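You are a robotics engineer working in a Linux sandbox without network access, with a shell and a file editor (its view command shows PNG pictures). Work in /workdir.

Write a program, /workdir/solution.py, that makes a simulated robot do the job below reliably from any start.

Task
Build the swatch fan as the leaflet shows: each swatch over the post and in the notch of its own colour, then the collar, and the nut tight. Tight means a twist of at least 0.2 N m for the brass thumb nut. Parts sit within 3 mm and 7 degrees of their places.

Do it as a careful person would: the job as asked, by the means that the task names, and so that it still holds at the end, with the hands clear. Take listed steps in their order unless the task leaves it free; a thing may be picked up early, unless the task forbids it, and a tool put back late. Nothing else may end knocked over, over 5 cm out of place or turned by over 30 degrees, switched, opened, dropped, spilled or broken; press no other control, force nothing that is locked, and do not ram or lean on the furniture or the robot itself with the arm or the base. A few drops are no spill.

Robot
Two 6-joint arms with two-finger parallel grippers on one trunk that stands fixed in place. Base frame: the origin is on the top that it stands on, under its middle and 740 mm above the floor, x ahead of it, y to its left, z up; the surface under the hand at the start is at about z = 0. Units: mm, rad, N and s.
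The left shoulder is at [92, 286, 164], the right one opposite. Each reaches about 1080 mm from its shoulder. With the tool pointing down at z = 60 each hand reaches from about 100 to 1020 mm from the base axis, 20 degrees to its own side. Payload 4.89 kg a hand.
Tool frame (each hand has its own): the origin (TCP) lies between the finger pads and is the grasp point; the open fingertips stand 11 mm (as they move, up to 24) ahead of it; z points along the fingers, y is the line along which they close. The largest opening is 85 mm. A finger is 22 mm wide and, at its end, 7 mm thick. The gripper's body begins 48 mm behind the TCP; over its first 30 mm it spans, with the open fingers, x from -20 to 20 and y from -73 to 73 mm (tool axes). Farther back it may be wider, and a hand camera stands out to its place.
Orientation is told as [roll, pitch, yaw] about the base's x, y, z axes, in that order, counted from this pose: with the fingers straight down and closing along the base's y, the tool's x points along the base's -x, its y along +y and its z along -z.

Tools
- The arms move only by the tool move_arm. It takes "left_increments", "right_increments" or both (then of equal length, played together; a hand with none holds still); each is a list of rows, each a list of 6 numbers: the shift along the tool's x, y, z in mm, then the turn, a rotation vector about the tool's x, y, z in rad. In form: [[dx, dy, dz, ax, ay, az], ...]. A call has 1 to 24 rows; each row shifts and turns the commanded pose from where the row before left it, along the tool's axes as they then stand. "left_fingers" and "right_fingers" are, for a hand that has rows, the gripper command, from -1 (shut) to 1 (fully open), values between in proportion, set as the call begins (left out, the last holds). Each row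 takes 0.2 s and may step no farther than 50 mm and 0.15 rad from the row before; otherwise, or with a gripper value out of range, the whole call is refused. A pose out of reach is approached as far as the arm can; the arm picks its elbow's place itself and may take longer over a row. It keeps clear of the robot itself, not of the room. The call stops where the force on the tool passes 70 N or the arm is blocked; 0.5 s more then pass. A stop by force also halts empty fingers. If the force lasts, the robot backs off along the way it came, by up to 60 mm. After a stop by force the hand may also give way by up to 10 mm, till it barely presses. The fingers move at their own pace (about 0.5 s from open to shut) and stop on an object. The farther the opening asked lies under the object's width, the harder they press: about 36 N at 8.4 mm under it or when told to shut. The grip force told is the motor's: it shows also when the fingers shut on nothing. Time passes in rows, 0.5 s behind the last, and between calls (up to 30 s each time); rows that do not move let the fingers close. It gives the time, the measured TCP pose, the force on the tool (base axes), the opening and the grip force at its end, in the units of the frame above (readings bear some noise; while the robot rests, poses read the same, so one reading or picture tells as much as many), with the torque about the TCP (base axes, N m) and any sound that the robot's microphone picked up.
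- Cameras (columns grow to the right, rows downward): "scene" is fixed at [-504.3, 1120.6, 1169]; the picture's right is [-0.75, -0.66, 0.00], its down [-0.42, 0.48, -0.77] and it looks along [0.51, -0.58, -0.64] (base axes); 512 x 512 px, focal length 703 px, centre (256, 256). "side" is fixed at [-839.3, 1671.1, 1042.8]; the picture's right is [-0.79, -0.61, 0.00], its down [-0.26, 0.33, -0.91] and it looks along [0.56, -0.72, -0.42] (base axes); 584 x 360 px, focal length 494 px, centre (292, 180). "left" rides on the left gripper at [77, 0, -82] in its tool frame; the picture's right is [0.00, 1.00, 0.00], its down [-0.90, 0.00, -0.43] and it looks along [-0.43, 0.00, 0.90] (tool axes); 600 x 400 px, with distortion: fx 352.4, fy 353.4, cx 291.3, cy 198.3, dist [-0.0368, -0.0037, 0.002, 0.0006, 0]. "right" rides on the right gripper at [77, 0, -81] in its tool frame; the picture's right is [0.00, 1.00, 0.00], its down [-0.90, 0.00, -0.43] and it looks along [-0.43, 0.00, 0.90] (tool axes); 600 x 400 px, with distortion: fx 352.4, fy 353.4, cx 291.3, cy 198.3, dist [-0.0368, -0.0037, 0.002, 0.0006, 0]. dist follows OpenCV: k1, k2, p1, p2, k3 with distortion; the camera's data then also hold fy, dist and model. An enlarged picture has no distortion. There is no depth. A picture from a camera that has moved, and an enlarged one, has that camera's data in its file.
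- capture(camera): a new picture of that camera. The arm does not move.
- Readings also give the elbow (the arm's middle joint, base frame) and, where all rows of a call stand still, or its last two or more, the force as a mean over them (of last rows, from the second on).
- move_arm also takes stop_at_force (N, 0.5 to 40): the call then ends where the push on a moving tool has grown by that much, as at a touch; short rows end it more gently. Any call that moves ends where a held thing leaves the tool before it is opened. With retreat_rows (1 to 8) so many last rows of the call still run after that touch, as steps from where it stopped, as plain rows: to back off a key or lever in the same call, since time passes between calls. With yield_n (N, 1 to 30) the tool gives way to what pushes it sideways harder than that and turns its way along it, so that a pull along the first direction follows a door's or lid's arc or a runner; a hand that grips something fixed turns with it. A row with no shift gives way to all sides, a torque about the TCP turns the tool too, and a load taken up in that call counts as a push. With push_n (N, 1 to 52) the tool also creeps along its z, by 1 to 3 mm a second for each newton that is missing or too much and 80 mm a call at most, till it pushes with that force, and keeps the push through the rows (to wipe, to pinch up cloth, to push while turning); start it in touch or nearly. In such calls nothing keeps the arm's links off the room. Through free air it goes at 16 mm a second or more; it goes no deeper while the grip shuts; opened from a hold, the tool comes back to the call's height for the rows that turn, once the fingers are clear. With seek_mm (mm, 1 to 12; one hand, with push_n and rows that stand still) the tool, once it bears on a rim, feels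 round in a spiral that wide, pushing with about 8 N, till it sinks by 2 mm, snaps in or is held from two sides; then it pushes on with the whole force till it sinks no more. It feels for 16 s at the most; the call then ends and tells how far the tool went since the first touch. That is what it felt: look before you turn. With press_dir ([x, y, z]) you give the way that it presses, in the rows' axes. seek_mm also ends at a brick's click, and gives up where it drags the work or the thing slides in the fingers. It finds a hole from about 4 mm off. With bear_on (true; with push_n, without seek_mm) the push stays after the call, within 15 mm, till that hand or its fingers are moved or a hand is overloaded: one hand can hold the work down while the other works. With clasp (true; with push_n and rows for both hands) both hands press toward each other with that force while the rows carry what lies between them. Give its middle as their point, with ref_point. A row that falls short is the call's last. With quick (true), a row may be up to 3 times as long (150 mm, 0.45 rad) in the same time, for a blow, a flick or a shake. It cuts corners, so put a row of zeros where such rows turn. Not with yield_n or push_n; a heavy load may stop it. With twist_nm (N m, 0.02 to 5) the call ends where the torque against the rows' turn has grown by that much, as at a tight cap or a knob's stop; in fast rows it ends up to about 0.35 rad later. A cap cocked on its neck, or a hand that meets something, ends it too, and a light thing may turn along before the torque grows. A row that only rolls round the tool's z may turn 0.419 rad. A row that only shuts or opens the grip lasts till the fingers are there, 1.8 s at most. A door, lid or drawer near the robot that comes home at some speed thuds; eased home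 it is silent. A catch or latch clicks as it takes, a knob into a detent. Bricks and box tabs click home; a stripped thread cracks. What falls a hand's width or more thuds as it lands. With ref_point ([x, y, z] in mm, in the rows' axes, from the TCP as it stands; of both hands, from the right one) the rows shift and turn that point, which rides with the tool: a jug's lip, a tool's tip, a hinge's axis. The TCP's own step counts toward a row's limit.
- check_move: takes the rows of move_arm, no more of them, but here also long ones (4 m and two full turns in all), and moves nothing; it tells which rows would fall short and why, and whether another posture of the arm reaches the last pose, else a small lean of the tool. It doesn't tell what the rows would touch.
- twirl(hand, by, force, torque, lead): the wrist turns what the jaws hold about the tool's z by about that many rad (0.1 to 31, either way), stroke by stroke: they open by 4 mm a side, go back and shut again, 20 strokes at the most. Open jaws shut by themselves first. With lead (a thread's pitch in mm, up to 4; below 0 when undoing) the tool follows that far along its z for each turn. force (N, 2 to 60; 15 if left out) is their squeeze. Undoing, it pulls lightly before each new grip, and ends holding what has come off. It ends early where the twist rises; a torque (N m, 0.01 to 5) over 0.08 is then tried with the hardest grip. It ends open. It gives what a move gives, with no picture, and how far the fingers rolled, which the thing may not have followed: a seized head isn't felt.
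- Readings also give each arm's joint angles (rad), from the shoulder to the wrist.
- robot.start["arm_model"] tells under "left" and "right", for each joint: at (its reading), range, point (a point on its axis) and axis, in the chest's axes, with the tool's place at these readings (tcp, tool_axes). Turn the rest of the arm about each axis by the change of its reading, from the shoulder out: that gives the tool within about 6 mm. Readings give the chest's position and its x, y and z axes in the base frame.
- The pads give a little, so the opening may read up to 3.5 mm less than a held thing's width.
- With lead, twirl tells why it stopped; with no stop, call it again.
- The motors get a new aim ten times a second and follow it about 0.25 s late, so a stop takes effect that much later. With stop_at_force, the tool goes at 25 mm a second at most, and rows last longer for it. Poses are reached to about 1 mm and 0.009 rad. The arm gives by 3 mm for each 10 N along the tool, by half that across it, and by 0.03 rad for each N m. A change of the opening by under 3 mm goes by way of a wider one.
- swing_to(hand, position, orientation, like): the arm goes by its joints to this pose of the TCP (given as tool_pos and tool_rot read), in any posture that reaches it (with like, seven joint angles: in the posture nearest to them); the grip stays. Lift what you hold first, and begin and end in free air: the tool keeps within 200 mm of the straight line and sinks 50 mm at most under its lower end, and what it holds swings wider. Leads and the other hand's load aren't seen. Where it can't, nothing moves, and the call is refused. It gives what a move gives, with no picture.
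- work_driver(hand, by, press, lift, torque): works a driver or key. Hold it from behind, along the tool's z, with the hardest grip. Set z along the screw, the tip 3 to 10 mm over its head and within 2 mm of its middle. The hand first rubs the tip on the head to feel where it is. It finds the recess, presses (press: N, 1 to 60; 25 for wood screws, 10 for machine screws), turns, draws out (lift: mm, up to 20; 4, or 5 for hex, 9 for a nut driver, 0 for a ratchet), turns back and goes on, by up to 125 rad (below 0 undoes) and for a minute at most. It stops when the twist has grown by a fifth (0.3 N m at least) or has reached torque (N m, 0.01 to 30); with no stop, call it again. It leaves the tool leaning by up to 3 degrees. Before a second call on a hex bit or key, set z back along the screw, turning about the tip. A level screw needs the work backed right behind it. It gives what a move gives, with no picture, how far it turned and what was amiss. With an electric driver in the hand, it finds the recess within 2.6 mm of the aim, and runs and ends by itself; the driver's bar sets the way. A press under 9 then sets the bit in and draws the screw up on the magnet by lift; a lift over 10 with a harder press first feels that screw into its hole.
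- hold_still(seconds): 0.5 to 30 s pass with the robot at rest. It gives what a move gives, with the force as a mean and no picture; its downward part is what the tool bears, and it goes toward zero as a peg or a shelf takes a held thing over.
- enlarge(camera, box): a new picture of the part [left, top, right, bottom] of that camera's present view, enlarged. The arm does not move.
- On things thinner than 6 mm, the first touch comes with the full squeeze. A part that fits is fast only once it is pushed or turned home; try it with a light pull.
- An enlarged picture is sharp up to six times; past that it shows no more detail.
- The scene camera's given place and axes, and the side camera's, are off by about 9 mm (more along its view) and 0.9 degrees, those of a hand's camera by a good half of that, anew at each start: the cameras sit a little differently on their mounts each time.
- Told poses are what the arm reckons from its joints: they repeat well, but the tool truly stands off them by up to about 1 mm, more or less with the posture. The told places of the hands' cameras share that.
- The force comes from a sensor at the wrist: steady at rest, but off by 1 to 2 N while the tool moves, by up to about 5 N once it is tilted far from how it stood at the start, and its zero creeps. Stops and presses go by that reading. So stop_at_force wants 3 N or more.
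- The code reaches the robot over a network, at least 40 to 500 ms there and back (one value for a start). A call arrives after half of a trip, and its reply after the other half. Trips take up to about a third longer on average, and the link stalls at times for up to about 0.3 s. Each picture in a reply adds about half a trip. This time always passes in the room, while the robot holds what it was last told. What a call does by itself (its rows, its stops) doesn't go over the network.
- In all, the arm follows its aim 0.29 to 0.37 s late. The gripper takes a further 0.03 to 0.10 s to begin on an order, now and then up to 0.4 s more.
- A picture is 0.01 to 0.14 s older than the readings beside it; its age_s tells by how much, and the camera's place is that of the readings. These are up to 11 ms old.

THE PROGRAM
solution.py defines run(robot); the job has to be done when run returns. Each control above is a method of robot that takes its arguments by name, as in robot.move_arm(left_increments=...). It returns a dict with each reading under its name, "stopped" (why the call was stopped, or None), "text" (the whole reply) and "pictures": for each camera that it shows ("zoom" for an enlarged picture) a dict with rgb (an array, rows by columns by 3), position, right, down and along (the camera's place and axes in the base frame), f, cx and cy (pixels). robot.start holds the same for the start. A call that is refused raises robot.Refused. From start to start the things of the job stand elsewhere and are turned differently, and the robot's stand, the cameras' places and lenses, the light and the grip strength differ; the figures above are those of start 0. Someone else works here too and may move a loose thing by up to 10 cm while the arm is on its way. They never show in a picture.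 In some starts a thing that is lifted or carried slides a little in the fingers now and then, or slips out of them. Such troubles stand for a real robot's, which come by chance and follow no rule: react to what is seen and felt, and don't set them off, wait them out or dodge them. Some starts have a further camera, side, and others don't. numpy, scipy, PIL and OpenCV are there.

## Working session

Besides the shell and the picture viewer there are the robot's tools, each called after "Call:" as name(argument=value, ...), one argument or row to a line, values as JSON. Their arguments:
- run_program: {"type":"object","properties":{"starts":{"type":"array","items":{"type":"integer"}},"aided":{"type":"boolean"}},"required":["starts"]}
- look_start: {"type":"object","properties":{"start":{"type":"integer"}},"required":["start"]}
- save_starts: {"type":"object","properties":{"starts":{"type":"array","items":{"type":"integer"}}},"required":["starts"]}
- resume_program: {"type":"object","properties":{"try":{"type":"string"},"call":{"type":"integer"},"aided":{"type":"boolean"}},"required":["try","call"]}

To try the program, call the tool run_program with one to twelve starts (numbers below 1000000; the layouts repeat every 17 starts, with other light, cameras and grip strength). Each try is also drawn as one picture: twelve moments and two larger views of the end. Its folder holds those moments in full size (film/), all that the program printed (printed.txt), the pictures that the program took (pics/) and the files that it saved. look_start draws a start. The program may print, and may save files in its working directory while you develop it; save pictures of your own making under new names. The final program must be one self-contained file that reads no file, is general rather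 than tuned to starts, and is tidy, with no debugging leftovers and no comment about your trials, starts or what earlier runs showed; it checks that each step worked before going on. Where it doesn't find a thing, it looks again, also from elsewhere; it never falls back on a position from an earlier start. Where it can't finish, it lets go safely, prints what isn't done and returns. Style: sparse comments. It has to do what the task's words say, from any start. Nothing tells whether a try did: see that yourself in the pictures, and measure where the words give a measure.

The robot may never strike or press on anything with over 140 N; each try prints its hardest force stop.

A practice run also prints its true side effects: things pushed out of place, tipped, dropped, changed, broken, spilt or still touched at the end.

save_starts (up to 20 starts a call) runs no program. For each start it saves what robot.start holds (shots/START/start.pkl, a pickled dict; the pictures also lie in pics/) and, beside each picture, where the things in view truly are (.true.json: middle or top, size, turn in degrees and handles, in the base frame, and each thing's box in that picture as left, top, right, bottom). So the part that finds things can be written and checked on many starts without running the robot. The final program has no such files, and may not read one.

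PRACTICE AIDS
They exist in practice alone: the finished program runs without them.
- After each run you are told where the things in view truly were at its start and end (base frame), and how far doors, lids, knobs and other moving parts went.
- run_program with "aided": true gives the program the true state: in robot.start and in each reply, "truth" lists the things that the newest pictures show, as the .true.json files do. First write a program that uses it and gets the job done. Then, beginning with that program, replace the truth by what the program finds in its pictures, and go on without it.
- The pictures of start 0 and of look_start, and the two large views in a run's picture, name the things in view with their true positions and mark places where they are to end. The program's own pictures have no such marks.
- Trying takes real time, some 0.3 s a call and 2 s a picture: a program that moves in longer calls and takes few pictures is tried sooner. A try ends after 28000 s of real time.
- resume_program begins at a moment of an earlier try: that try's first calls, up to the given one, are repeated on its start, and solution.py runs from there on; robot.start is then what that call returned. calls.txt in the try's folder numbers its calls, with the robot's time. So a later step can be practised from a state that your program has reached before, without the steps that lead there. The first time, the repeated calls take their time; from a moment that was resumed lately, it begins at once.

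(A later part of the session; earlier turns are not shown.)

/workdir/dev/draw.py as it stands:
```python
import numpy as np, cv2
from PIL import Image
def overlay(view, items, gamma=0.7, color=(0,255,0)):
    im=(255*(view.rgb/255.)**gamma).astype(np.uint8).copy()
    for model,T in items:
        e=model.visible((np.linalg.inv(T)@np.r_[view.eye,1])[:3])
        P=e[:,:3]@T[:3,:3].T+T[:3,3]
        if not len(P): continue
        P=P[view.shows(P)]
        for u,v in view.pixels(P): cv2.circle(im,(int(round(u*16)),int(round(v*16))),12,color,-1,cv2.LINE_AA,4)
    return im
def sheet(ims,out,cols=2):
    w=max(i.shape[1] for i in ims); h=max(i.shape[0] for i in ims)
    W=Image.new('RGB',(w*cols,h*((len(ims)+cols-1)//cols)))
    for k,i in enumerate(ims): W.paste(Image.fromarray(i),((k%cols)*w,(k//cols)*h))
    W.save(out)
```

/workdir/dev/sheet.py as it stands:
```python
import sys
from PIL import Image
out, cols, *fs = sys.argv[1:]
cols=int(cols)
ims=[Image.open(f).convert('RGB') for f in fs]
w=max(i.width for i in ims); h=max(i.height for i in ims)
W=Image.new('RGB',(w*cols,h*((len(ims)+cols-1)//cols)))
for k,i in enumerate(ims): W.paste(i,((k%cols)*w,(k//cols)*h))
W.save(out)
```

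Call:
run_program(
  starts=[0,14,7,11],
  aided=true,
)

```text
start 0: the program ran to its end; ended at 673 s after 319 calls; force stops 1, the hardest at 74 N; side effects: none; picture: runs/029_start0/film.png
truly, at the start (base frame, mm): swatch stand middle [255.0, 12.0, 40.0], turned -18.0 degrees; red swatch middle [355.0, -217.0, 18.0], turned -89.0 degrees; orange swatch middle [343.0, 223.0, 18.0], turned -89.0 degrees; yellow swatch middle [358.0, -337.0, 18.0], turned -89.0 degrees; green swatch middle [342.0, 283.0, 18.0], turned -89.0 degrees; blue swatch middle [356.0, -277.0, 18.0], turned -89.0 degrees; purple swatch middle [345.0, 163.0, 18.0], turned -89.0 degrees; steel collar middle [449.0, -26.0, 10.0], turned -79.0 degrees; brass thumb nut middle [170.0, -273.0, 10.0], turned 118.0 degrees; swatch fan leaflet middle [593.0, -16.0, 133.0], turned -90.0 degrees; grey work board middle [319.0, -27.0, 8.0], turned -89.0 degrees
truly, at the end (base frame, mm): swatch stand middle [255.0, 12.0, 40.0], turned -18.0 degrees; red swatch middle [238.0, 39.0, 33.0], turned 103.0 degrees; orange swatch middle [343.0, 223.0, 19.0], turned -89.0 degrees; yellow swatch middle [358.0, -336.0, 18.0], turned -89.0 degrees; green swatch middle [339.0, 274.0, 19.0], turned -98.0 degrees; blue swatch middle [356.0, -277.0, 18.0], turned -89.0 degrees; purple swatch middle [345.0, 163.0, 19.0], turned -89.0 degrees; steel collar middle [449.0, -26.0, 10.0], turned -79.0 degrees; brass thumb nut middle [169.0, -273.0, 10.0], turned 118.0 degrees; swatch fan leaflet middle [354.0, 259.0, 50.0], turned -87.0 degrees; folded purple t-shirt middle [222.0, 758.0, 29.0], turned -89.0 degrees; folded purple t-shirt middle [229.0, 761.0, 9.0], turned -91.0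 degrees
[55] Trying again: the red swatch slipped out of the fingers.
[128] Trying again: the right arm did not get through.
[130] Trying again: the right arm did not get through.
[201] Trying again: the stand is nowhere to be seen.
[225] Trying again: the left arm did not get through.
[275] Trying again: the right arm did not get through.
[277] Trying again: the right arm did not get through.
[285] Trying again: the right arm did not get through.
[287] Trying again: the right arm did not get through.
[295] Trying again: the right arm did not get through.
[297] Trying again: the right arm did not get through.
[305] Trying again: the right arm did not get through.
[307] Trying again: the right arm did not get through.
[315] Trying again: the right arm did not get through.
[317] Trying again: the right arm did not get through.
[317] Not finished: the red swatch could not be put in its place. Not done: red swatch, orange swatch, yellow swatch, green swatch, blue swatch, purple swatch, collar, nut.

start 14: the program ran to its end; ended at 400 s after 316 calls; force stops 0; side effects: none; picture: runs/029_start14/film.png
truly, at the start (base frame, mm): swatch stand middle [85.0, 205.0, 38.0], turned -113.0 degrees; red swatch middle [301.0, -154.0, 18.0], turned -90.0 degrees; orange swatch middle [304.0, 286.0, 18.0], turned -90.0 degrees; yellow swatch middle [300.0, -274.0, 18.0], turned -90.0 degrees; green swatch middle [305.0, 346.0, 18.0], turned -90.0 degrees; blue swatch middle [301.0, -214.0, 18.0], turned -90.0 degrees; purple swatch middle [304.0, 226.0, 18.0], turned -90.0 degrees; brass thumb nut middle [337.0, -47.0, 13.0], turned -54.0 degrees; swatch fan leaflet middle [543.0, 6.0, 133.0], turned -91.0 degrees; grey work board middle [272.0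, 37.0, 8.0], turned -90.0 degrees
truly, at the end (base frame, mm): swatch stand middle [85.0, 205.0, 38.0], turned -113.0 degrees; red swatch middle [301.0, -155.0, 18.0], turned -91.0 degrees; orange swatch middle [304.0, 286.0, 18.0], turned -90.0 degrees; yellow swatch middle [300.0, -274.0, 18.0], turned -90.0 degrees; green swatch middle [305.0, 346.0, 18.0], turned -90.0 degrees; blue swatch middle [301.0, -214.0, 18.0], turned -90.0 degrees; purple swatch middle [304.0, 226.0, 18.0], turned -90.0 degrees; steel collar middle [104.0, -31.0, 4.0], turned -65.0 degrees; brass thumb nut middle [337.0, -47.0, 13.0], turned -54.0 degrees; grey work board middle [272.0, 37.0, 8.0], turned -90.0 degrees; swatch fan leaflet middle [543.0, 6.0, 133.0], turned -91.0 degrees
[96] Trying again: no hand gets a view of the red swatch.
[114] Trying again: no hand gets a view of the red swatch.
[130] Trying again: no hand gets a view of the red swatch.
[146] Trying again: no hand gets a view of the red swatch.
[163] Trying again: no hand gets a view of the red swatch.
[180] Trying again: no hand gets a view of the red swatch.
[197] Trying again: no hand gets a view of the red swatch.
[214] Trying again: no hand gets a view of the red swatch.
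[231] Trying again: no hand gets a view of the red swatch.
[248] Trying again: no hand gets a view of the red swatch.
[265] Trying again: no hand gets a view of the red swatch.
[282] Trying again: no hand gets a view of the red swatch.
[299] Trying again: no hand gets a view of the red swatch.
[316] Trying again: no hand gets a view of the red swatch.
[316] Not finished: the red swatch could not be put in its place. Not done: red swatch, orange swatch, yellow swatch, green swatch, blue swatch, purple swatch, collar, nut.

start 7: the program ran to its end; ended at 13 s after 10 calls; force stops 0; side effects: none; picture: runs/029_start7/film.png
truly, at the start (base frame, mm): swatch stand middle [109.0, 187.0, 37.0], turned -74.0 degrees; red swatch middle [362.0, -60.0, 18.0], turned -90.0 degrees; orange swatch middle [360.0, 380.0, 18.0], turned -90.0 degrees; yellow swatch middle [362.0, -180.0, 18.0], turned -90.0 degrees; green swatch middle [360.0, 440.0, 18.0], turned -90.0 degrees; blue swatch middle [362.0, -120.0, 18.0], turned -90.0 degrees; purple swatch middle [361.0, 320.0, 18.0], turned -90.0 degrees; steel collar middle [281.0, 504.0, 10.0], turned 83.0 degrees; brass thumb nut middle [211.0, -121.0, 13.0], turned -29.0 degrees; grey work board middle [330.0, 130.0, 8.0], turned -90.0 degrees; swatch fan leaflet middle [619.0, 119.0, 133.0], turned -90.0 degrees
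truly, at the end (base frame, mm): swatch stand middle [109.0, 187.0, 37.0], turned -74.0 degrees; red swatch middle [362.0, -60.0, 18.0], turned -90.0 degrees; orange swatch middle [360.0, 380.0, 18.0], turned -90.0 degrees; yellow swatch middle [362.0, -180.0, 18.0], turned -90.0 degrees; green swatch middle [360.0, 440.0, 18.0], turned -90.0 degrees; blue swatch middle [362.0, -120.0, 18.0], turned -90.0 degrees; purple swatch middle [361.0, 320.0, 18.0], turned -90.0 degrees; steel collar middle [281.0, 504.0, 10.0], turned 83.0 degrees; brass thumb nut middle [211.0, -121.0, 13.0], turned -29.0 degrees
[10] Not finished: the stand is nowhere to be seen. Not done: red swatch, orange swatch, yellow swatch, green swatch, blue swatch, purple swatch, collar, nut.

start 11: the program ran to its end; ended at 1107 s after 532 calls; force stops 0; side effects: none; picture: runs/029_start11/film.png
truly, at the start (base frame, mm): swatch stand middle [267.0, -37.0, 40.0], turned -180.0 degrees; red swatch middle [374.0, -277.0, 18.0], turned -90.0 degrees; orange swatch middle [372.0, 163.0, 18.0], turned -90.0 degrees; yellow swatch middle [375.0, -397.0, 18.0], turned -90.0 degrees; green swatch middle [372.0, 223.0, 18.0], turned -90.0 degrees; blue swatch middle [375.0, -337.0, 18.0], turned -90.0 degrees; purple swatch middle [373.0, 103.0, 18.0], turned -90.0 degrees; steel collar middle [450.0, -55.0, 10.0], turned 180.0 degrees; brass thumb nut middle [460.0, -211.0, 13.0], turned -106.0 degrees; swatch fan leaflet middle [624.0, -97.0, 133.0], turned -85.0 degrees; grey work board middle [342.0, -87.0, 8.0], turned -90.0 degrees
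truly, at the end (base frame, mm): swatch stand middle [266.0, -38.0, 40.0], turned -179.0 degrees; red swatch middle [313.0, -41.0, 27.0], turned -129.0 degrees; orange swatch middle [297.0, -54.0, 32.0], turned -149.0 degrees; yellow swatch middle [277.0, -61.0, 37.0], turned -169.0 degrees; green swatch middle [256.0, -62.0, 42.0], turned 171.0 degrees; blue swatch middle [236.0, -55.0, 47.0], turned 151.0 degrees; purple swatch middle [221.0, -43.0, 56.0], turned 133.0 degrees; steel collar middle [450.0, -55.0, 10.0], turned 180.0 degrees; brass thumb nut middle [460.0, -211.0, 13.0], turned -106.0 degrees; folded purple t-shirt middle [272.0, 708.0, 29.0], turned -89.0 degrees
[234] Trying again: the right arm did not get through.
[259] Trying again: the purple swatch slipped out of the fingers.
[303] Trying again: the purple swatch does not sit in its place.
[353] Trying again: the purple swatch does not sit in its place.
[375] Trying again: the fingers met something beside the purple swatch.
[398] Trying again: the purple swatch is no longer where it was.
[421] Trying again: the purple swatch is no longer where it was.
[446] Trying again: the fingers met something beside the purple swatch.
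[468] Trying again: the purple swatch is no longer where it was.
[529] Trying again: the purple swatch does not sit in its place.
[529] Not finished: the purple swatch could not be put in its place. Not done: purple swatch, collar, nut.
```

```bash
cd /workdir && sed -n '1,75p' runs/029_start0/log.txt | cut -c1-210
```

```text
[7 9s] camera right 0.91 [ 2.5   2.9  -9.07] [ 0.05  0.27 -0.42]
[10 16s] find 1 views; missing ['orange swatch', 'green swatch', 'collar', 'nut'] [('stand', 'err [ 0.75 -1.11 -6.74]'), ('red swatch', 'err [-2.92  2.32  1.04]'), ('yellow swatch', 'err [22.26  0.87 -4.32]'), 
[25 42s] camera left 1.0 [-0.27 -2.68 -0.06] [-0.15  0.21 -0.14]
[29 48s] find 5 views; missing [] [('orange swatch', 'err [-0.1  -2.04  1.53]'), ('green swatch', 'err [-2.34 -2.73  1.76]'), ('collar', 'err [-152.88 -312.14    0.  ]'), ('nut', 'err [-0.45 -1.29  3.83]')] cpu
[32 69s] #1 match stand x1 q=0.41 [243.15 -21.71   5.49] [ 0.08  0.01 72.62] err [-0.92  1.09 -0.49] cpu 0.5
[35 75s] #2 match stand x2 q=0.43 [242.88 -21.63   6.02] [ 0.21 -0.04 72.57] err [-1.13  1.09  0.11] cpu 0.8
[35 75s] ===== red swatch
[41 89s] #3 match red swatch x1 q=0.87 [ 292.71 -218.03   17.18] [-0.   -0.02  1.49] err [-1.31  0.55  2.2 ] cpu 0.4
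[44 95s] #4 match red swatch x2 q=0.73 [ 292.79 -218.02   16.33] [ 0.34 -0.14  1.47] err [-1.23  0.53  1.48] cpu 0.5
[46 95s] plan red swatch right berth 0 [30.   0.  22.9] [0. 0. 0.] twist -0.21 cpu 0.1
[49 104s] #5 approach red swatch q=0.84 moved [-0.03 -0.33 -0.58] [-0.02 -0.08 -0.01]
[53 114s]    holding 12.1 grip N 35.9
[55 120s] STOP move_arm stopped in row 24 (right hand): the held thing left the tool; the commanded pose is now the measured one
Trying again: the red swatch slipped out of the fingers.
[60 127s] #6 match stand x1 q=0.54 [242.62 -21.94   6.6 ] [ 0.15 -0.02 72.38] err [-1.29  0.78  0.66] cpu 0.6
[63 133s] #7 match stand x2 q=0.49 [242.69 -21.93   6.75] [ 0.01  0.01 72.41] err [-1.27  0.86  0.75] cpu 0.9
[66 139s] #8 match red swatch x1 q=0.24 [268.24 -17.84  16.58] [  0.12   0.12 116.06] err [  4.45  -3.04 -13.39] cpu 1.9
[74 153s] #9 match red swatch x1 q=0.37 [258.34 -25.85  12.2 ] [  0.    -0.19 113.77] err [ -3.26 -10.03 -17.7 ] cpu 1.8
[78 164s] #10 match red swatch x2 q=0.17 [265.16 -11.91  29.83] [ -5.61  -1.09 119.19] err [-1.75  1.33 -3.96] cpu 3.3
[92 194s] find 4 views; missing [] [('red swatch', 'err [ 409.35 -154.34   16.17]')] cpu 1.9
[97 208s] #11 match red swatch x1 q=0.31 [624.45 -64.95  26.21] [   0.03   -0.8  -116.79] err [ 359.93 -159.37   -3.44] cpu 1.9
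[99 208s] #12 match red swatch x1 q=0.28 [626.89 -60.4   11.23] [   0.04    0.04 -116.44] err [ 362.73 -155.02  -18.82] cpu 1.7
[103 220s] #13 match red swatch x2 q=0.34 [ 603.39 -160.61   38.13] [  49.15   25.3  -108.17] err [ 348.62 -241.    -37.11] cpu 3.3
[123 265s] find 6 views; missing [] [('red swatch', 'err [ 425.37 -222.15   -6.71]')] cpu 3.1
[128 281s] STOP move_arm stopped in row 6 (right hand): the force on the tool passed its limit at 74 N (the readings are from after the stop); the commanded pose is now the measured one
[128 281s]    not arrived right (np.float64(36.459578894748404), np.float64(0.27262730578822336)) stopped in row 6 (right hand): the force on the tool passed its limit at 74 N (the readings are from after the s
Trying again: the right arm did not get through.
[130 287s]    not arrived right (np.float64(14.558597045956935), np.float64(0.040504499830533204)) 
Trying again: the right arm did not get through.
[133 290s] #14 match stand x1 q=0.00 None  cpu 0.7
[138 301s] #15 match stand x1 q=0.00 None  cpu 0.7
[153 327s] find 4 views; missing ['stand'] [] cpu 0.8
[169 356s] find 8 views; missing ['stand'] [] cpu 1.5
[173 367s] #16 match stand x1 q=0.00 None  cpu 0.6
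[197 420s] find 6 views; missing ['stand'] [] cpu 1.1
[200 426s] #17 match stand x1 q=0.00 None  cpu 0.7
Trying again: the stand is nowhere to be seen.
[204 431s] #18 match stand x1 q=0.41 [243.11 -21.64   5.48] [ 0.01  0.01 72.73] err [-1.04  1.21 -0.52] cpu 0.7
[208 442s] #19 match stand x2 q=0.00 None  cpu 1.2
[211 446s] #20 match stand x1 q=0.00 None  cpu 0.8
[225 478s]    not arrived left (np.float64(6.054533006424581), np.float64(0.008303247135909637)) 
Trying again: the left arm did not get through.
[228 482s] #21 match stand x1 q=0.00 None  cpu 0.8
[232 489s] #22 match stand x1 q=0.00 None  cpu 0.7
[249 521s] find 4 views; missing ['stand'] [] cpu 1.1
[265 550s] find 8 views; missing ['stand'] [] cpu 1.9
[268 558s] #23 match stand x1 q=0.48 [243.41 -21.57   5.42] [ 0.04 -0.03 72.75] err [-0.76  1.26 -0.55] cpu 0.5
[271 564s] #24 match stand x2 q=0.50 [243.23 -21.31   5.68] [ 0.31 -0.3  72.59] err [-0.88  1.28 -0.06] cpu 0.8
[275 577s]    not arrived right (np.float64(7.996349432363918), np.float64(0.07635325123937999)) 
Trying again: the right arm did not get through.
[277 583s]    not arrived right (np.float64(23.139461177946814), np.float64(0.08013975211146615)) 
Trying again: the right arm did not get through.
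[280 586s] #25 match stand x1 q=0.54 [242.87 -22.17   6.28] [ 0.19 -0.19 72.43] err [-1.13  0.48  0.44] cpu 0.6
[283 592s] #26 match stand x2 q=0.52 [242.63 -22.44   7.28] [-0.05  0.1  72.38] err [-1.3   0.41  1.22] cpu 0.7
[285 598s]    not arrived right (np.float64(10.198409056533075), np.float64(0.06526584163597343)) 
Trying again: the right arm did not get through.
[287 604s]    not arrived right (np.float64(33.4123728927771), np.float64(0.06224332882309495)) 
Trying again: the right arm did not get through.
[290 607s] #27 match stand x1 q=0.57 [242.64 -22.44   7.03] [-0.05  0.1  72.4 ] err [-1.3   0.41  0.97] cpu 0.5
[293 612s] #28 match stand x2 q=0.51 [242.68 -22.47   7.07] [-0.02  0.11 72.39] err [-1.23  0.36  1.01] cpu 0.9
[295 620s]    not arrived right (np.float64(10.691929076214235), np.float64(0.06360644536121006)) 
Trying again: the right arm did not get through.
[297 625s]    not arrived right (np.float64(33.813318133975976), np.float64(0.060409464101677864)) 
Trying again: the right arm did not get through.
[300 628s] #29 match stand x1 q=0.57 [242.81 -22.59   7.06] [-0.06  0.11 72.41] err [-1.13  0.26  0.99] cpu 0.5
[303 634s] #30 match stand x2 q=0.52 [242.66 -22.57   7.27] [-0.11  0.07 72.42] err [-1.33  0.3   1.2 ] cpu 0.8
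[305 641s]    not arrived right (np.float64(10.796233874509156), np.float64(0.05549478113660927)) 
Trying again: the right arm did not get through.
[307 646s]    not arrived right (np.float64(30.946628682506127), np.float64(0.05990929519055358)) 
Trying again: the right arm did not get through.
[310 649s] #31 match stand x1 q=0.59 [242.48 -22.41   7.17] [-0.08  0.08 72.41] err [-1.48  0.45  1.1 ] cpu 0.4
[313 655s] #32 match stand x2 q=0.51 [242.55 -22.41   7.06] [-0.01  0.08 72.4 ] err [-1.38  0.42  1.01] cpu 0.8
[315 662s]    not arrived right (np.float64(10.231756326551219), np.float64(0.06600104688129942)) 
Trying again: the right arm did not get through.
[317 667s]    not arrived right (np.float64(33.8516924048172), np.float64(0.06523501226692416)) 
```

View /workdir/runs/029_start0/film.png

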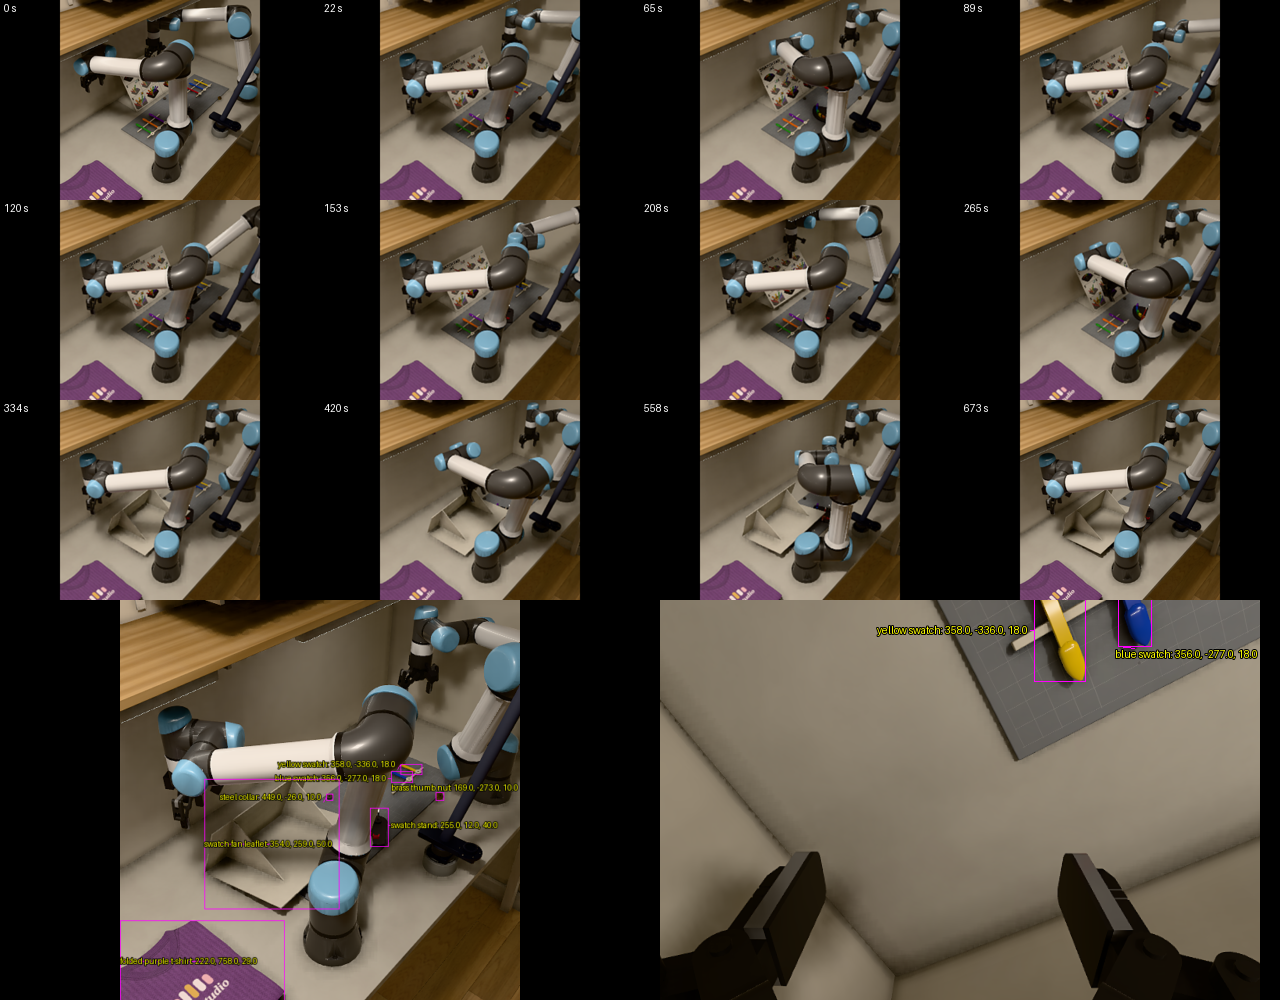

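```bash
cd /workdir && for s in 0 14 7 11; do stat -c '%y' runs/029_start$s/solution.py runs/029_start$s/log.txt runs/029_start$s/film.png | cut -c12-19 | tr '\n' ' '; echo; done; cat runs/029_start7/calls.txt runs/029_start7/log.txt | cut -c1-200; sed -n 1,24p runs/029_start14/log.txt | cut -c1-260; cd runs/029_start0; python3 ../../dev/sheet.py /tmp/a.png 1 dbg_007* dbg_010*
```

```text
00:26:21 00:41:44 00:00:00 
00:26:21 00:36:18 00:00:00 
00:26:20 00:26:44 00:00:00 
00:26:21 00:59:44 00:00:00 
1 1.5 s move_arm
2 3.0 s move_arm
3 3.3 s check_move
4 7.4 s move_arm
5 7.6 s capture
6 8.3 s enlarge
7 8.7 s enlarge
8 9.2 s capture
9 9.6 s check_move
10 13.2 s move_arm
[7 7s] camera right 0.96 [-2.06 -5.09 10.16] [0.46 0.23 0.14]
[10 13s] find 1 views; missing ['stand', 'orange swatch', 'green swatch', 'purple swatch', 'collar', 'nut'] [('red swatch', 'err [13.36 -1.56 -3.19]'), ('yellow swatch', 'err [-12.36  -2.38  -0.29]'),
[10 13s] find 1 views; missing ['stand', 'orange swatch', 'green swatch', 'purple swatch', 'collar', 'nut'] [] cpu 0.1
[10 13s] find 0 views; missing ['stand'] [] cpu 0.0
[10 13s] find 0 views; missing ['stand'] [] cpu 0.0
[10 13s] find 0 views; missing ['stand'] [] cpu 0.0
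[10 13s] find 0 views; missing ['stand'] [] cpu 0.0
Not finished: the stand is nowhere to be seen. Not done: red swatch, orange swatch, yellow swatch, green swatch, blue swatch, purple swatch, collar, nut.
[10 13s] end; cpu 2
[7 7s] camera right 0.93 [ 0.11 -6.4   2.05] [ 0.43  0.43 -0.03]
[10 12s] find 1 views; missing ['stand', 'orange swatch', 'green swatch', 'purple swatch', 'collar', 'nut'] [('red swatch', 'err [-2.32 -4.65 25.94]'), ('yellow swatch', 'err [-0.19 -0.88 -2.6 ]'), ('blue swatch', 'err [-1.58  0.68 -1.1 ]')] cpu 0.8
[19 24s] find 3 views; missing [] [('stand', 'err [  7.26 -11.35   1.96]')] cpu 0.6
[27 35s] camera left 0.92 [ 0.1  -3.32  4.36] [0.54 0.05 0.61]
[28 35s] #1 match stand x1 q=0.28 [ 52.49 220.02   3.45] [  0.08  -0.31 -23.95] err [ 0.65  0.19 -0.37] cpu 2.1
[32 43s] #2 match stand x2 q=0.40 [ 53.5  220.14   1.77] [  0.95  -3.12 -23.3 ] err [ 0.06  0.52 -0.47] cpu 0.6
[32 43s] ===== red swatch
[38 56s] #3 match red swatch x1 q=0.44 [ 240.14 -153.25   19.29] [-0.33 -0.05 -0.44] err [0.14 0.3  4.34] cpu 1.4
[42 64s] #4 match red swatch x2 q=0.49 [ 239.54 -153.09   16.52] [-0.52  0.35 -0.43] err [-0.45  0.47  1.14] cpu 2.9
[75 77s] plan red swatch left berth 0 [35.1   0.   22.26] [ 0.   14.32  0.  ] twist 0.90 cpu 0.3
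[79 87s] #5 approach red swatch q=0.70 moved [0.81 0.22 0.27] [-0.   -0.04  0.25]
[83 94s]    holding 12.0 grip N 31.9
[83 94s] set down red swatch [28.55  0.37 29.38] [ -0.07 165.53  -0.22]
[86 98s]    down [  -0.83 -418.42  -11.78] stop
[94 114s] #6 match red swatch x1 q=0.51 [ 240.11 -154.3    18.32] [ 0.14  0.15 -0.67] err [ 0.11 -0.02  3.16] cpu 0.3
Trying again: no hand gets a view of the red swatch.
[101 123s] #7 match stand x1 q=0.36 [ 53.39 219.42   1.38] [  0.93  -3.14 -23.35] err [-0.07 -0.21 -0.85] cpu 0.5
[106 128s] #8 match stand x2 q=0.39 [ 53.33 219.47   1.49] [  0.64  -3.32 -23.3 ] err [-0.2   0.06 -0.6 ] cpu 0.8
[111 137s] #9 match red swatch x1 q=0.52 [ 240.   -154.56   17.38] [-0.02 -0.33 -0.64] err [-0.02 -0.24  2.74] cpu 1.1
Trying again: no hand gets a view of the red swatch.
[118 145s] #10 match stand x1 q=0.40 [ 53.42 219.53   0.89] [  0.65  -3.32 -23.39] err [-0.13  0.05 -1.19] cpu 0.5
[123 151s] #11 match stand x2 q=0.37 [ 53.08 219.66   1.96] [  0.64  -3.19 -23.27] err [-0.37  0.25 -0.2 ] cpu 0.8
[128 159s] #12 match red swatch x1 q=0.51 [ 240.21 -154.43   18.45] [-0.02 -0.31 -0.71] err [ 0.19 -0.19  3.79] cpu 0.3
Trying again: no hand gets a view of the red swatch.
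```

View /tmp/a.png

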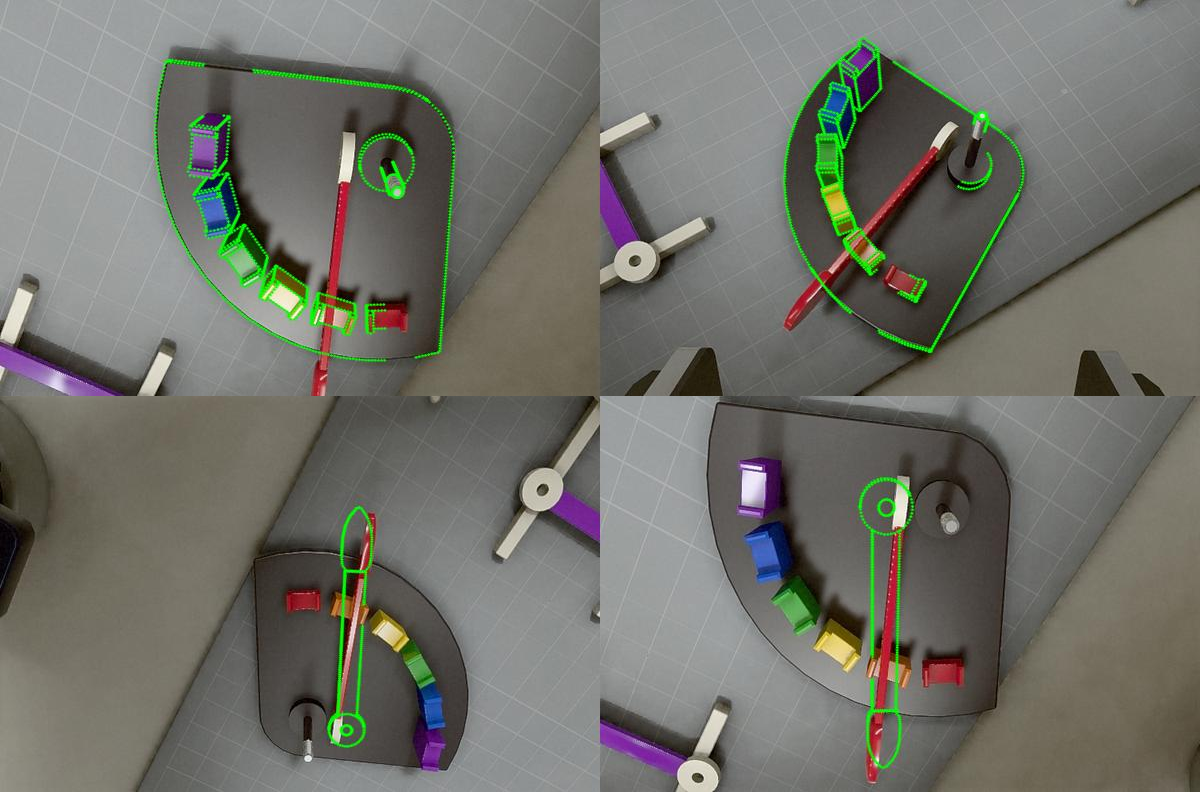

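```bash
cd /workdir && sed -n '/===== purple/,$p' runs/029_start11/log.txt | grep -v "match stand" | cut -c1-200 | head -70; grep -B3 -A3 "not arrived" runs/029_start11/log.txt | cut -c1-200 | head -20
```

```text
[232 446s] ===== purple swatch
[234 453s]    not arrived right (np.float64(6.2865971697059475), np.float64(0.009479440872238789)) 
Trying again: the right arm did not get through.
[247 490s] #50 match purple swatch x1 q=0.40 [310.99 103.27  17.14] [-0.31 -0.08  0.45] err [-0.02  0.77  2.23] cpu 1.8
[250 496s] #51 match purple swatch x2 q=0.41 [311.14 102.95  14.31] [ 3.08 -0.48  0.5 ] err [ 0.11  0.3  -0.18] cpu 3.2
[252 496s] plan purple swatch left berth 0 [30.   0.  22.9] [0. 0. 0.] twist 0.57 cpu 0.1
[255 506s] #52 approach purple swatch q=0.45 moved [-0.59 -0.02  0.1 ] [-0.09  0.03 -0.16]
[259 514s] STOP move_arm stopped in row 9 (left hand): the held thing left the tool; the commanded pose is now the measured one
Trying again: the purple swatch slipped out of the fingers.
[269 541s] #55 match purple swatch x1 q=0.41 [311.76 102.55  23.09] [0.32 0.01 1.71] err [0.74 0.35 8.09] cpu 2.0
[272 548s] #56 match purple swatch x2 q=0.49 [309.62 102.59  14.91] [ 1.2   6.83 -1.03] err [-1.47 -2.49 -7.38] cpu 3.2
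[274 548s] plan purple swatch left berth 0 [30.   0.  22.9] [0. 0. 0.] twist 0.49 cpu 0.1
[277 559s] #57 approach purple swatch q=0.50 moved [-0.48  0.14 -0.17] [ 0.01 -0.1   1.12]
[281 567s]    holding 11.9 grip N 31.8
[286 574s] #58 sight purple swatch q=0.58 moved [-0.11 -0.15  1.97] [-0.27 -1.19  0.06]
[286 574s] #59 sight stand q=0.16 moved [ 0.14 -0.28  0.14] [-0.   -0.    0.14]
[288 579s]    down [ 0.68  0.11 25.84] stop
[291 589s]    down [-0.56 -0.36  1.32] stop
[297 597s] #60 match purple swatch x1 q=0.67 [267.34  -1.05  42.2 ] [  -0.3    -0.08 -139.95] err [ 0.66  0.71 -6.54] cpu 1.2
[303 606s] #61 match purple swatch x2 q=0.47 [265.89  -1.19  48.43] [   5.39    4.13 -139.94] err [-0.9   0.62 -5.88] cpu 4.0
[303 606s] sits purple swatch False [-0.28  0.15 -0.38] [-1.47  4.67 -0.57]
Trying again: the purple swatch does not sit in its place.
[312 637s] #64 match purple swatch x1 q=0.54 [265.4   -1.61  49.75] [   3.41    4.3  -139.95] err [-1.37  0.12 -3.08] cpu 0.4
[315 641s] #65 match purple swatch x2 q=0.49 [265.45  -1.74  49.5 ] [   2.03    1.07 -140.09] err [-1.39  0.09 -1.36] cpu 3.0
[315 641s] sits purple swatch False [ 1.08 -0.31  0.47] [ 0.55  2.83 -0.04]
[317 641s] plan purple swatch left berth 0 [30.   0.  22.9] [0. 0. 0.] twist -1.53 cpu 0.1
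[321 656s] #66 approach purple swatch q=0.45 moved [-1.09 -0.44  0.3 ] [-0.   -0.   -0.01]
[325 662s]    holding 11.9 grip N 32.0
[329 665s] #67 sight purple swatch q=0.57 moved [-0.09  0.19 -0.1 ] [0.17 0.79 0.03]
[329 665s] #68 sight stand q=0.19 moved [ 0.11 -0.59 -0.12] [-0.   -0.    0.76]
[331 670s]    down [-0.27 -0.11 25.26] stop
[333 676s]    down [-0.13 -0.34 14.02] stop
[335 680s]    down [-0.14 -0.3   9.11] stop
[337 683s]    down [-0.09 -0.27  9.11] stop
[339 687s]    down [-0.24 -0.18  9.02] stop
[341 692s]    down [-0.64 -0.    1.69] stop
[347 700s] #69 match purple swatch x1 q=0.60 [262.33  -1.72  26.42] [ -10.18   -3.15 -138.67] err [ -2.85  -0.12 -13.89] cpu 1.6
[353 710s] #70 match purple swatch x2 q=0.50 [262.44  -4.47  22.62] [ -11.3    -4.12 -139.64] err [ -3.33  -1.84 -16.61] cpu 2.9
Trying again: the purple swatch does not sit in its place.
[364 745s] #74 match purple swatch x1 q=0.52 [262.82  -3.9   22.22] [ -10.3    -4.45 -139.73] err [ -3.13  -1.28 -17.68] cpu 0.4
[367 750s] #75 match purple swatch x2 q=0.43 [262.1   -8.65  23.51] [ -11.73  -12.71 -140.12] err [ -4.41  -4.15 -13.18] cpu 3.4
[369 750s] plan purple swatch left berth 0 [47.1   0.   22.26] [ 0.   14.32  0.  ] twist -1.48 cpu 0.1
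[373 765s] #76 approach purple swatch q=0.55 moved [-0.05 -2.49  0.44] [ 0.   -0.01  1.59]
[375 767s]    not arrived left (np.float64(13.383021365455324), np.float64(0.006218346222555382)) stopped in row 3 (left hand): the force on the tool changed by as much as was asked; the commanded pos
Trying again: the fingers met something beside the purple swatch.
[386 799s] #79 match purple swatch x1 q=0.57 [265.89  -0.38  30.94] [   0.02   -0.04 -138.64] err [  1.11   0.32 -18.06] cpu 1.4
[393 808s] #80 match purple swatch x2 q=0.47 [266.1   -0.13  40.33] [   4.88   -3.15 -138.67] err [  1.11   0.68 -11.52] cpu 3.3
[393 808s] sits purple swatch False [ -1.17  -1.15 -12.44] [ 3.02  1.93 -2.38]
[394 808s] plan purple swatch left berth 0 [30.   0.  22.9] [0. 0. 0.] twist -1.50 cpu 0.1
[398 821s] #81 approach purple swatch q=0.32 moved [-3.15  0.67 -1.71] [ 0.02 -0.03 -0.71]
Trying again: the purple swatch is no longer where it was.
[409 851s] #84 match purple swatch x1 q=0.51 [265.94   0.48  41.84] [   5.1    -3.02 -138.36] err [  1.18   1.04 -10.21] cpu 0.4
[415 859s] #85 match purple swatch x2 q=0.45 [265.92   0.22  43.25] [   3.12   -7.45 -138.68] err [ 0.77  1.3  -6.01] cpu 2.8
[415 859s] sits purple swatch False [-1.66 -1.29 -9.95] [ 5.62 -0.76 -2.7 ]
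[417 859s] plan purple swatch left berth 0 [30.   0.  22.9] [0. 0. 0.] twist -1.53 cpu 0.1
[421 873s] #86 approach purple swatch q=0.33 moved [-4.44  0.18 -2.2 ] [ 0.01 -0.03  0.62]
Trying again: the purple swatch is no longer where it was.
[433 900s] #89 match purple swatch x1 q=0.62 [266.     0.3   45.08] [   5.42   -6.91 -138.56] err [ 0.94  1.21 -6.11] cpu 0.4
[439 909s] #90 match purple swatch x2 q=0.44 [266.01  -0.44  40.95] [   1.16  -13.9  -138.26] err [ 0.77  1.13 -4.98] cpu 3.3
[439 909s] sits purple swatch False [ -0.53  -1.26 -12.22] [ 9.45 -5.83 -1.88]
[440 909s] plan purple swatch left berth 0 [30.   0.  22.9] [0. 0. 0.] twist -1.56 cpu 0.1
[444 923s] #91 approach purple swatch q=0.39 moved [-4.98 -0.91 -3.13] [ 0.06 -0.06  1.4 ]
[446 926s]    not arrived left (np.float64(6.521272717810828), np.float64(0.005333091137546655)) stopped in row 3 (left hand): the force on the tool changed by as much as was asked; the commanded pose
Trying again: the fingers met something beside the purple swatch.
[458 956s] #94 match purple swatch x1 q=0.53 [265.94  -0.13  40.31] [   1.3   -13.45 -137.04] err [ 0.58  0.41 -5.73] cpu 0.4
[463 964s] #95 match purple swatch x2 q=0.45 [265.6    0.38  41.8 ] [  -1.82   -4.09 -138.76] err [-0.3   1.47 -4.62] cpu 2.4
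[463 964s] sits purple swatch False [ -0.86  -1.76 -10.86] [ 1.87 -5.45 -2.41]
[464 964s] plan purple swatch left berth 0 [30.   0.  22.9] [0. 0. 0.] twist -1.55 cpu 0.1
[468 978s] #96 approach purple swatch q=0.34 moved [-1.49  1.27 -0.73] [-0.04 -0.04 -1.04]
Trying again: the purple swatch is no longer where it was.
[232 446s] #47 match blue swatch x2 q=0.64 [266.2   -1.27  44.59] [   0.43   -0.27 -119.41] err [0.23 0.59 0.39] cpu 0.6
[232 446s] sits blue swatch True [ 0.53 -0.1   0.59] [0.41 0.11 0.25]
[232 446s] ===== purple swatch
[234 453s]    not arrived right (np.float64(6.2865971697059475), np.float64(0.009479440872238789)) 
Trying again: the right arm did not get through.
[237 458s] #48 match stand x1 q=0.35 [265.99  -0.9    6.71] [ -0.     0.   -89.56] err [-0.74  0.6   0.71] cpu 5.3
[240 468s] #49 match stand x2 q=0.31 [266.    -0.91   6.84] [  0.25   0.04 -89.51] err [-0.77  0.49  0.73] cpu 8.6
--
[367 750s] #75 match purple swatch x2 q=0.43 [262.1   -8.65  23.51] [ -11.73  -12.71 -140.12] err [ -4.41  -4.15 -13.18] cpu 3.4
[369 750s] plan purple swatch left berth 0 [47.1   0.   22.26] [ 0.   14.32  0.  ] twist -1.48 cpu 0.1
[373 765s] #76 approach purple swatch q=0.55 moved [-0.05 -2.49  0.44] [ 0.   -0.01  1.59]
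[375 767s]    not arrived left (np.float64(13.383021365455324), np.float64(0.006218346222555382)) stopped in row 3 (left hand): the force on the tool changed by as much as was asked; the commanded pos
Trying again: the fingers met something beside the purple swatch.
[380 774s] #77 match stand x1 q=0.23 [266.42  -1.28  12.92] [ -0.08  -0.53 -85.62] err [2.02 0.55 7.17] cpu 5.9
[383 784s] #78 match stand x2 q=0.26 [266.5   -1.3   10.89] [  0.69  -0.73 -85.58] err [1.77 0.31 4.92] cpu 10.2
--
[439 909s] sits purple swatch False [ -0.53  -1.26 -12.22] [ 9.45 -5.83 -1.88]
[440 909s] plan purple swatch left berth 0 [30.   0.  22.9] [0. 0. 0.] twist -1.56 cpu 0.1
[444 923s] #91 approach purple swatch q=0.39 moved [-4.98 -0.91 -3.13] [ 0.06 -0.06  1.4 ]
[446 926s]    not arrived left (np.float64(6.521272717810828), np.float64(0.005333091137546655)) stopped in row 3 (left hand): the force on the tool changed by as much as was asked; the commanded pose
```

```bash
cd /workdir
cd runs/029_start11; python3 ../../dev/sheet.py /tmp/a.png 1 dbg_051* dbg_056* dbg_061* dbg_070*
```

```text
(no output)
```

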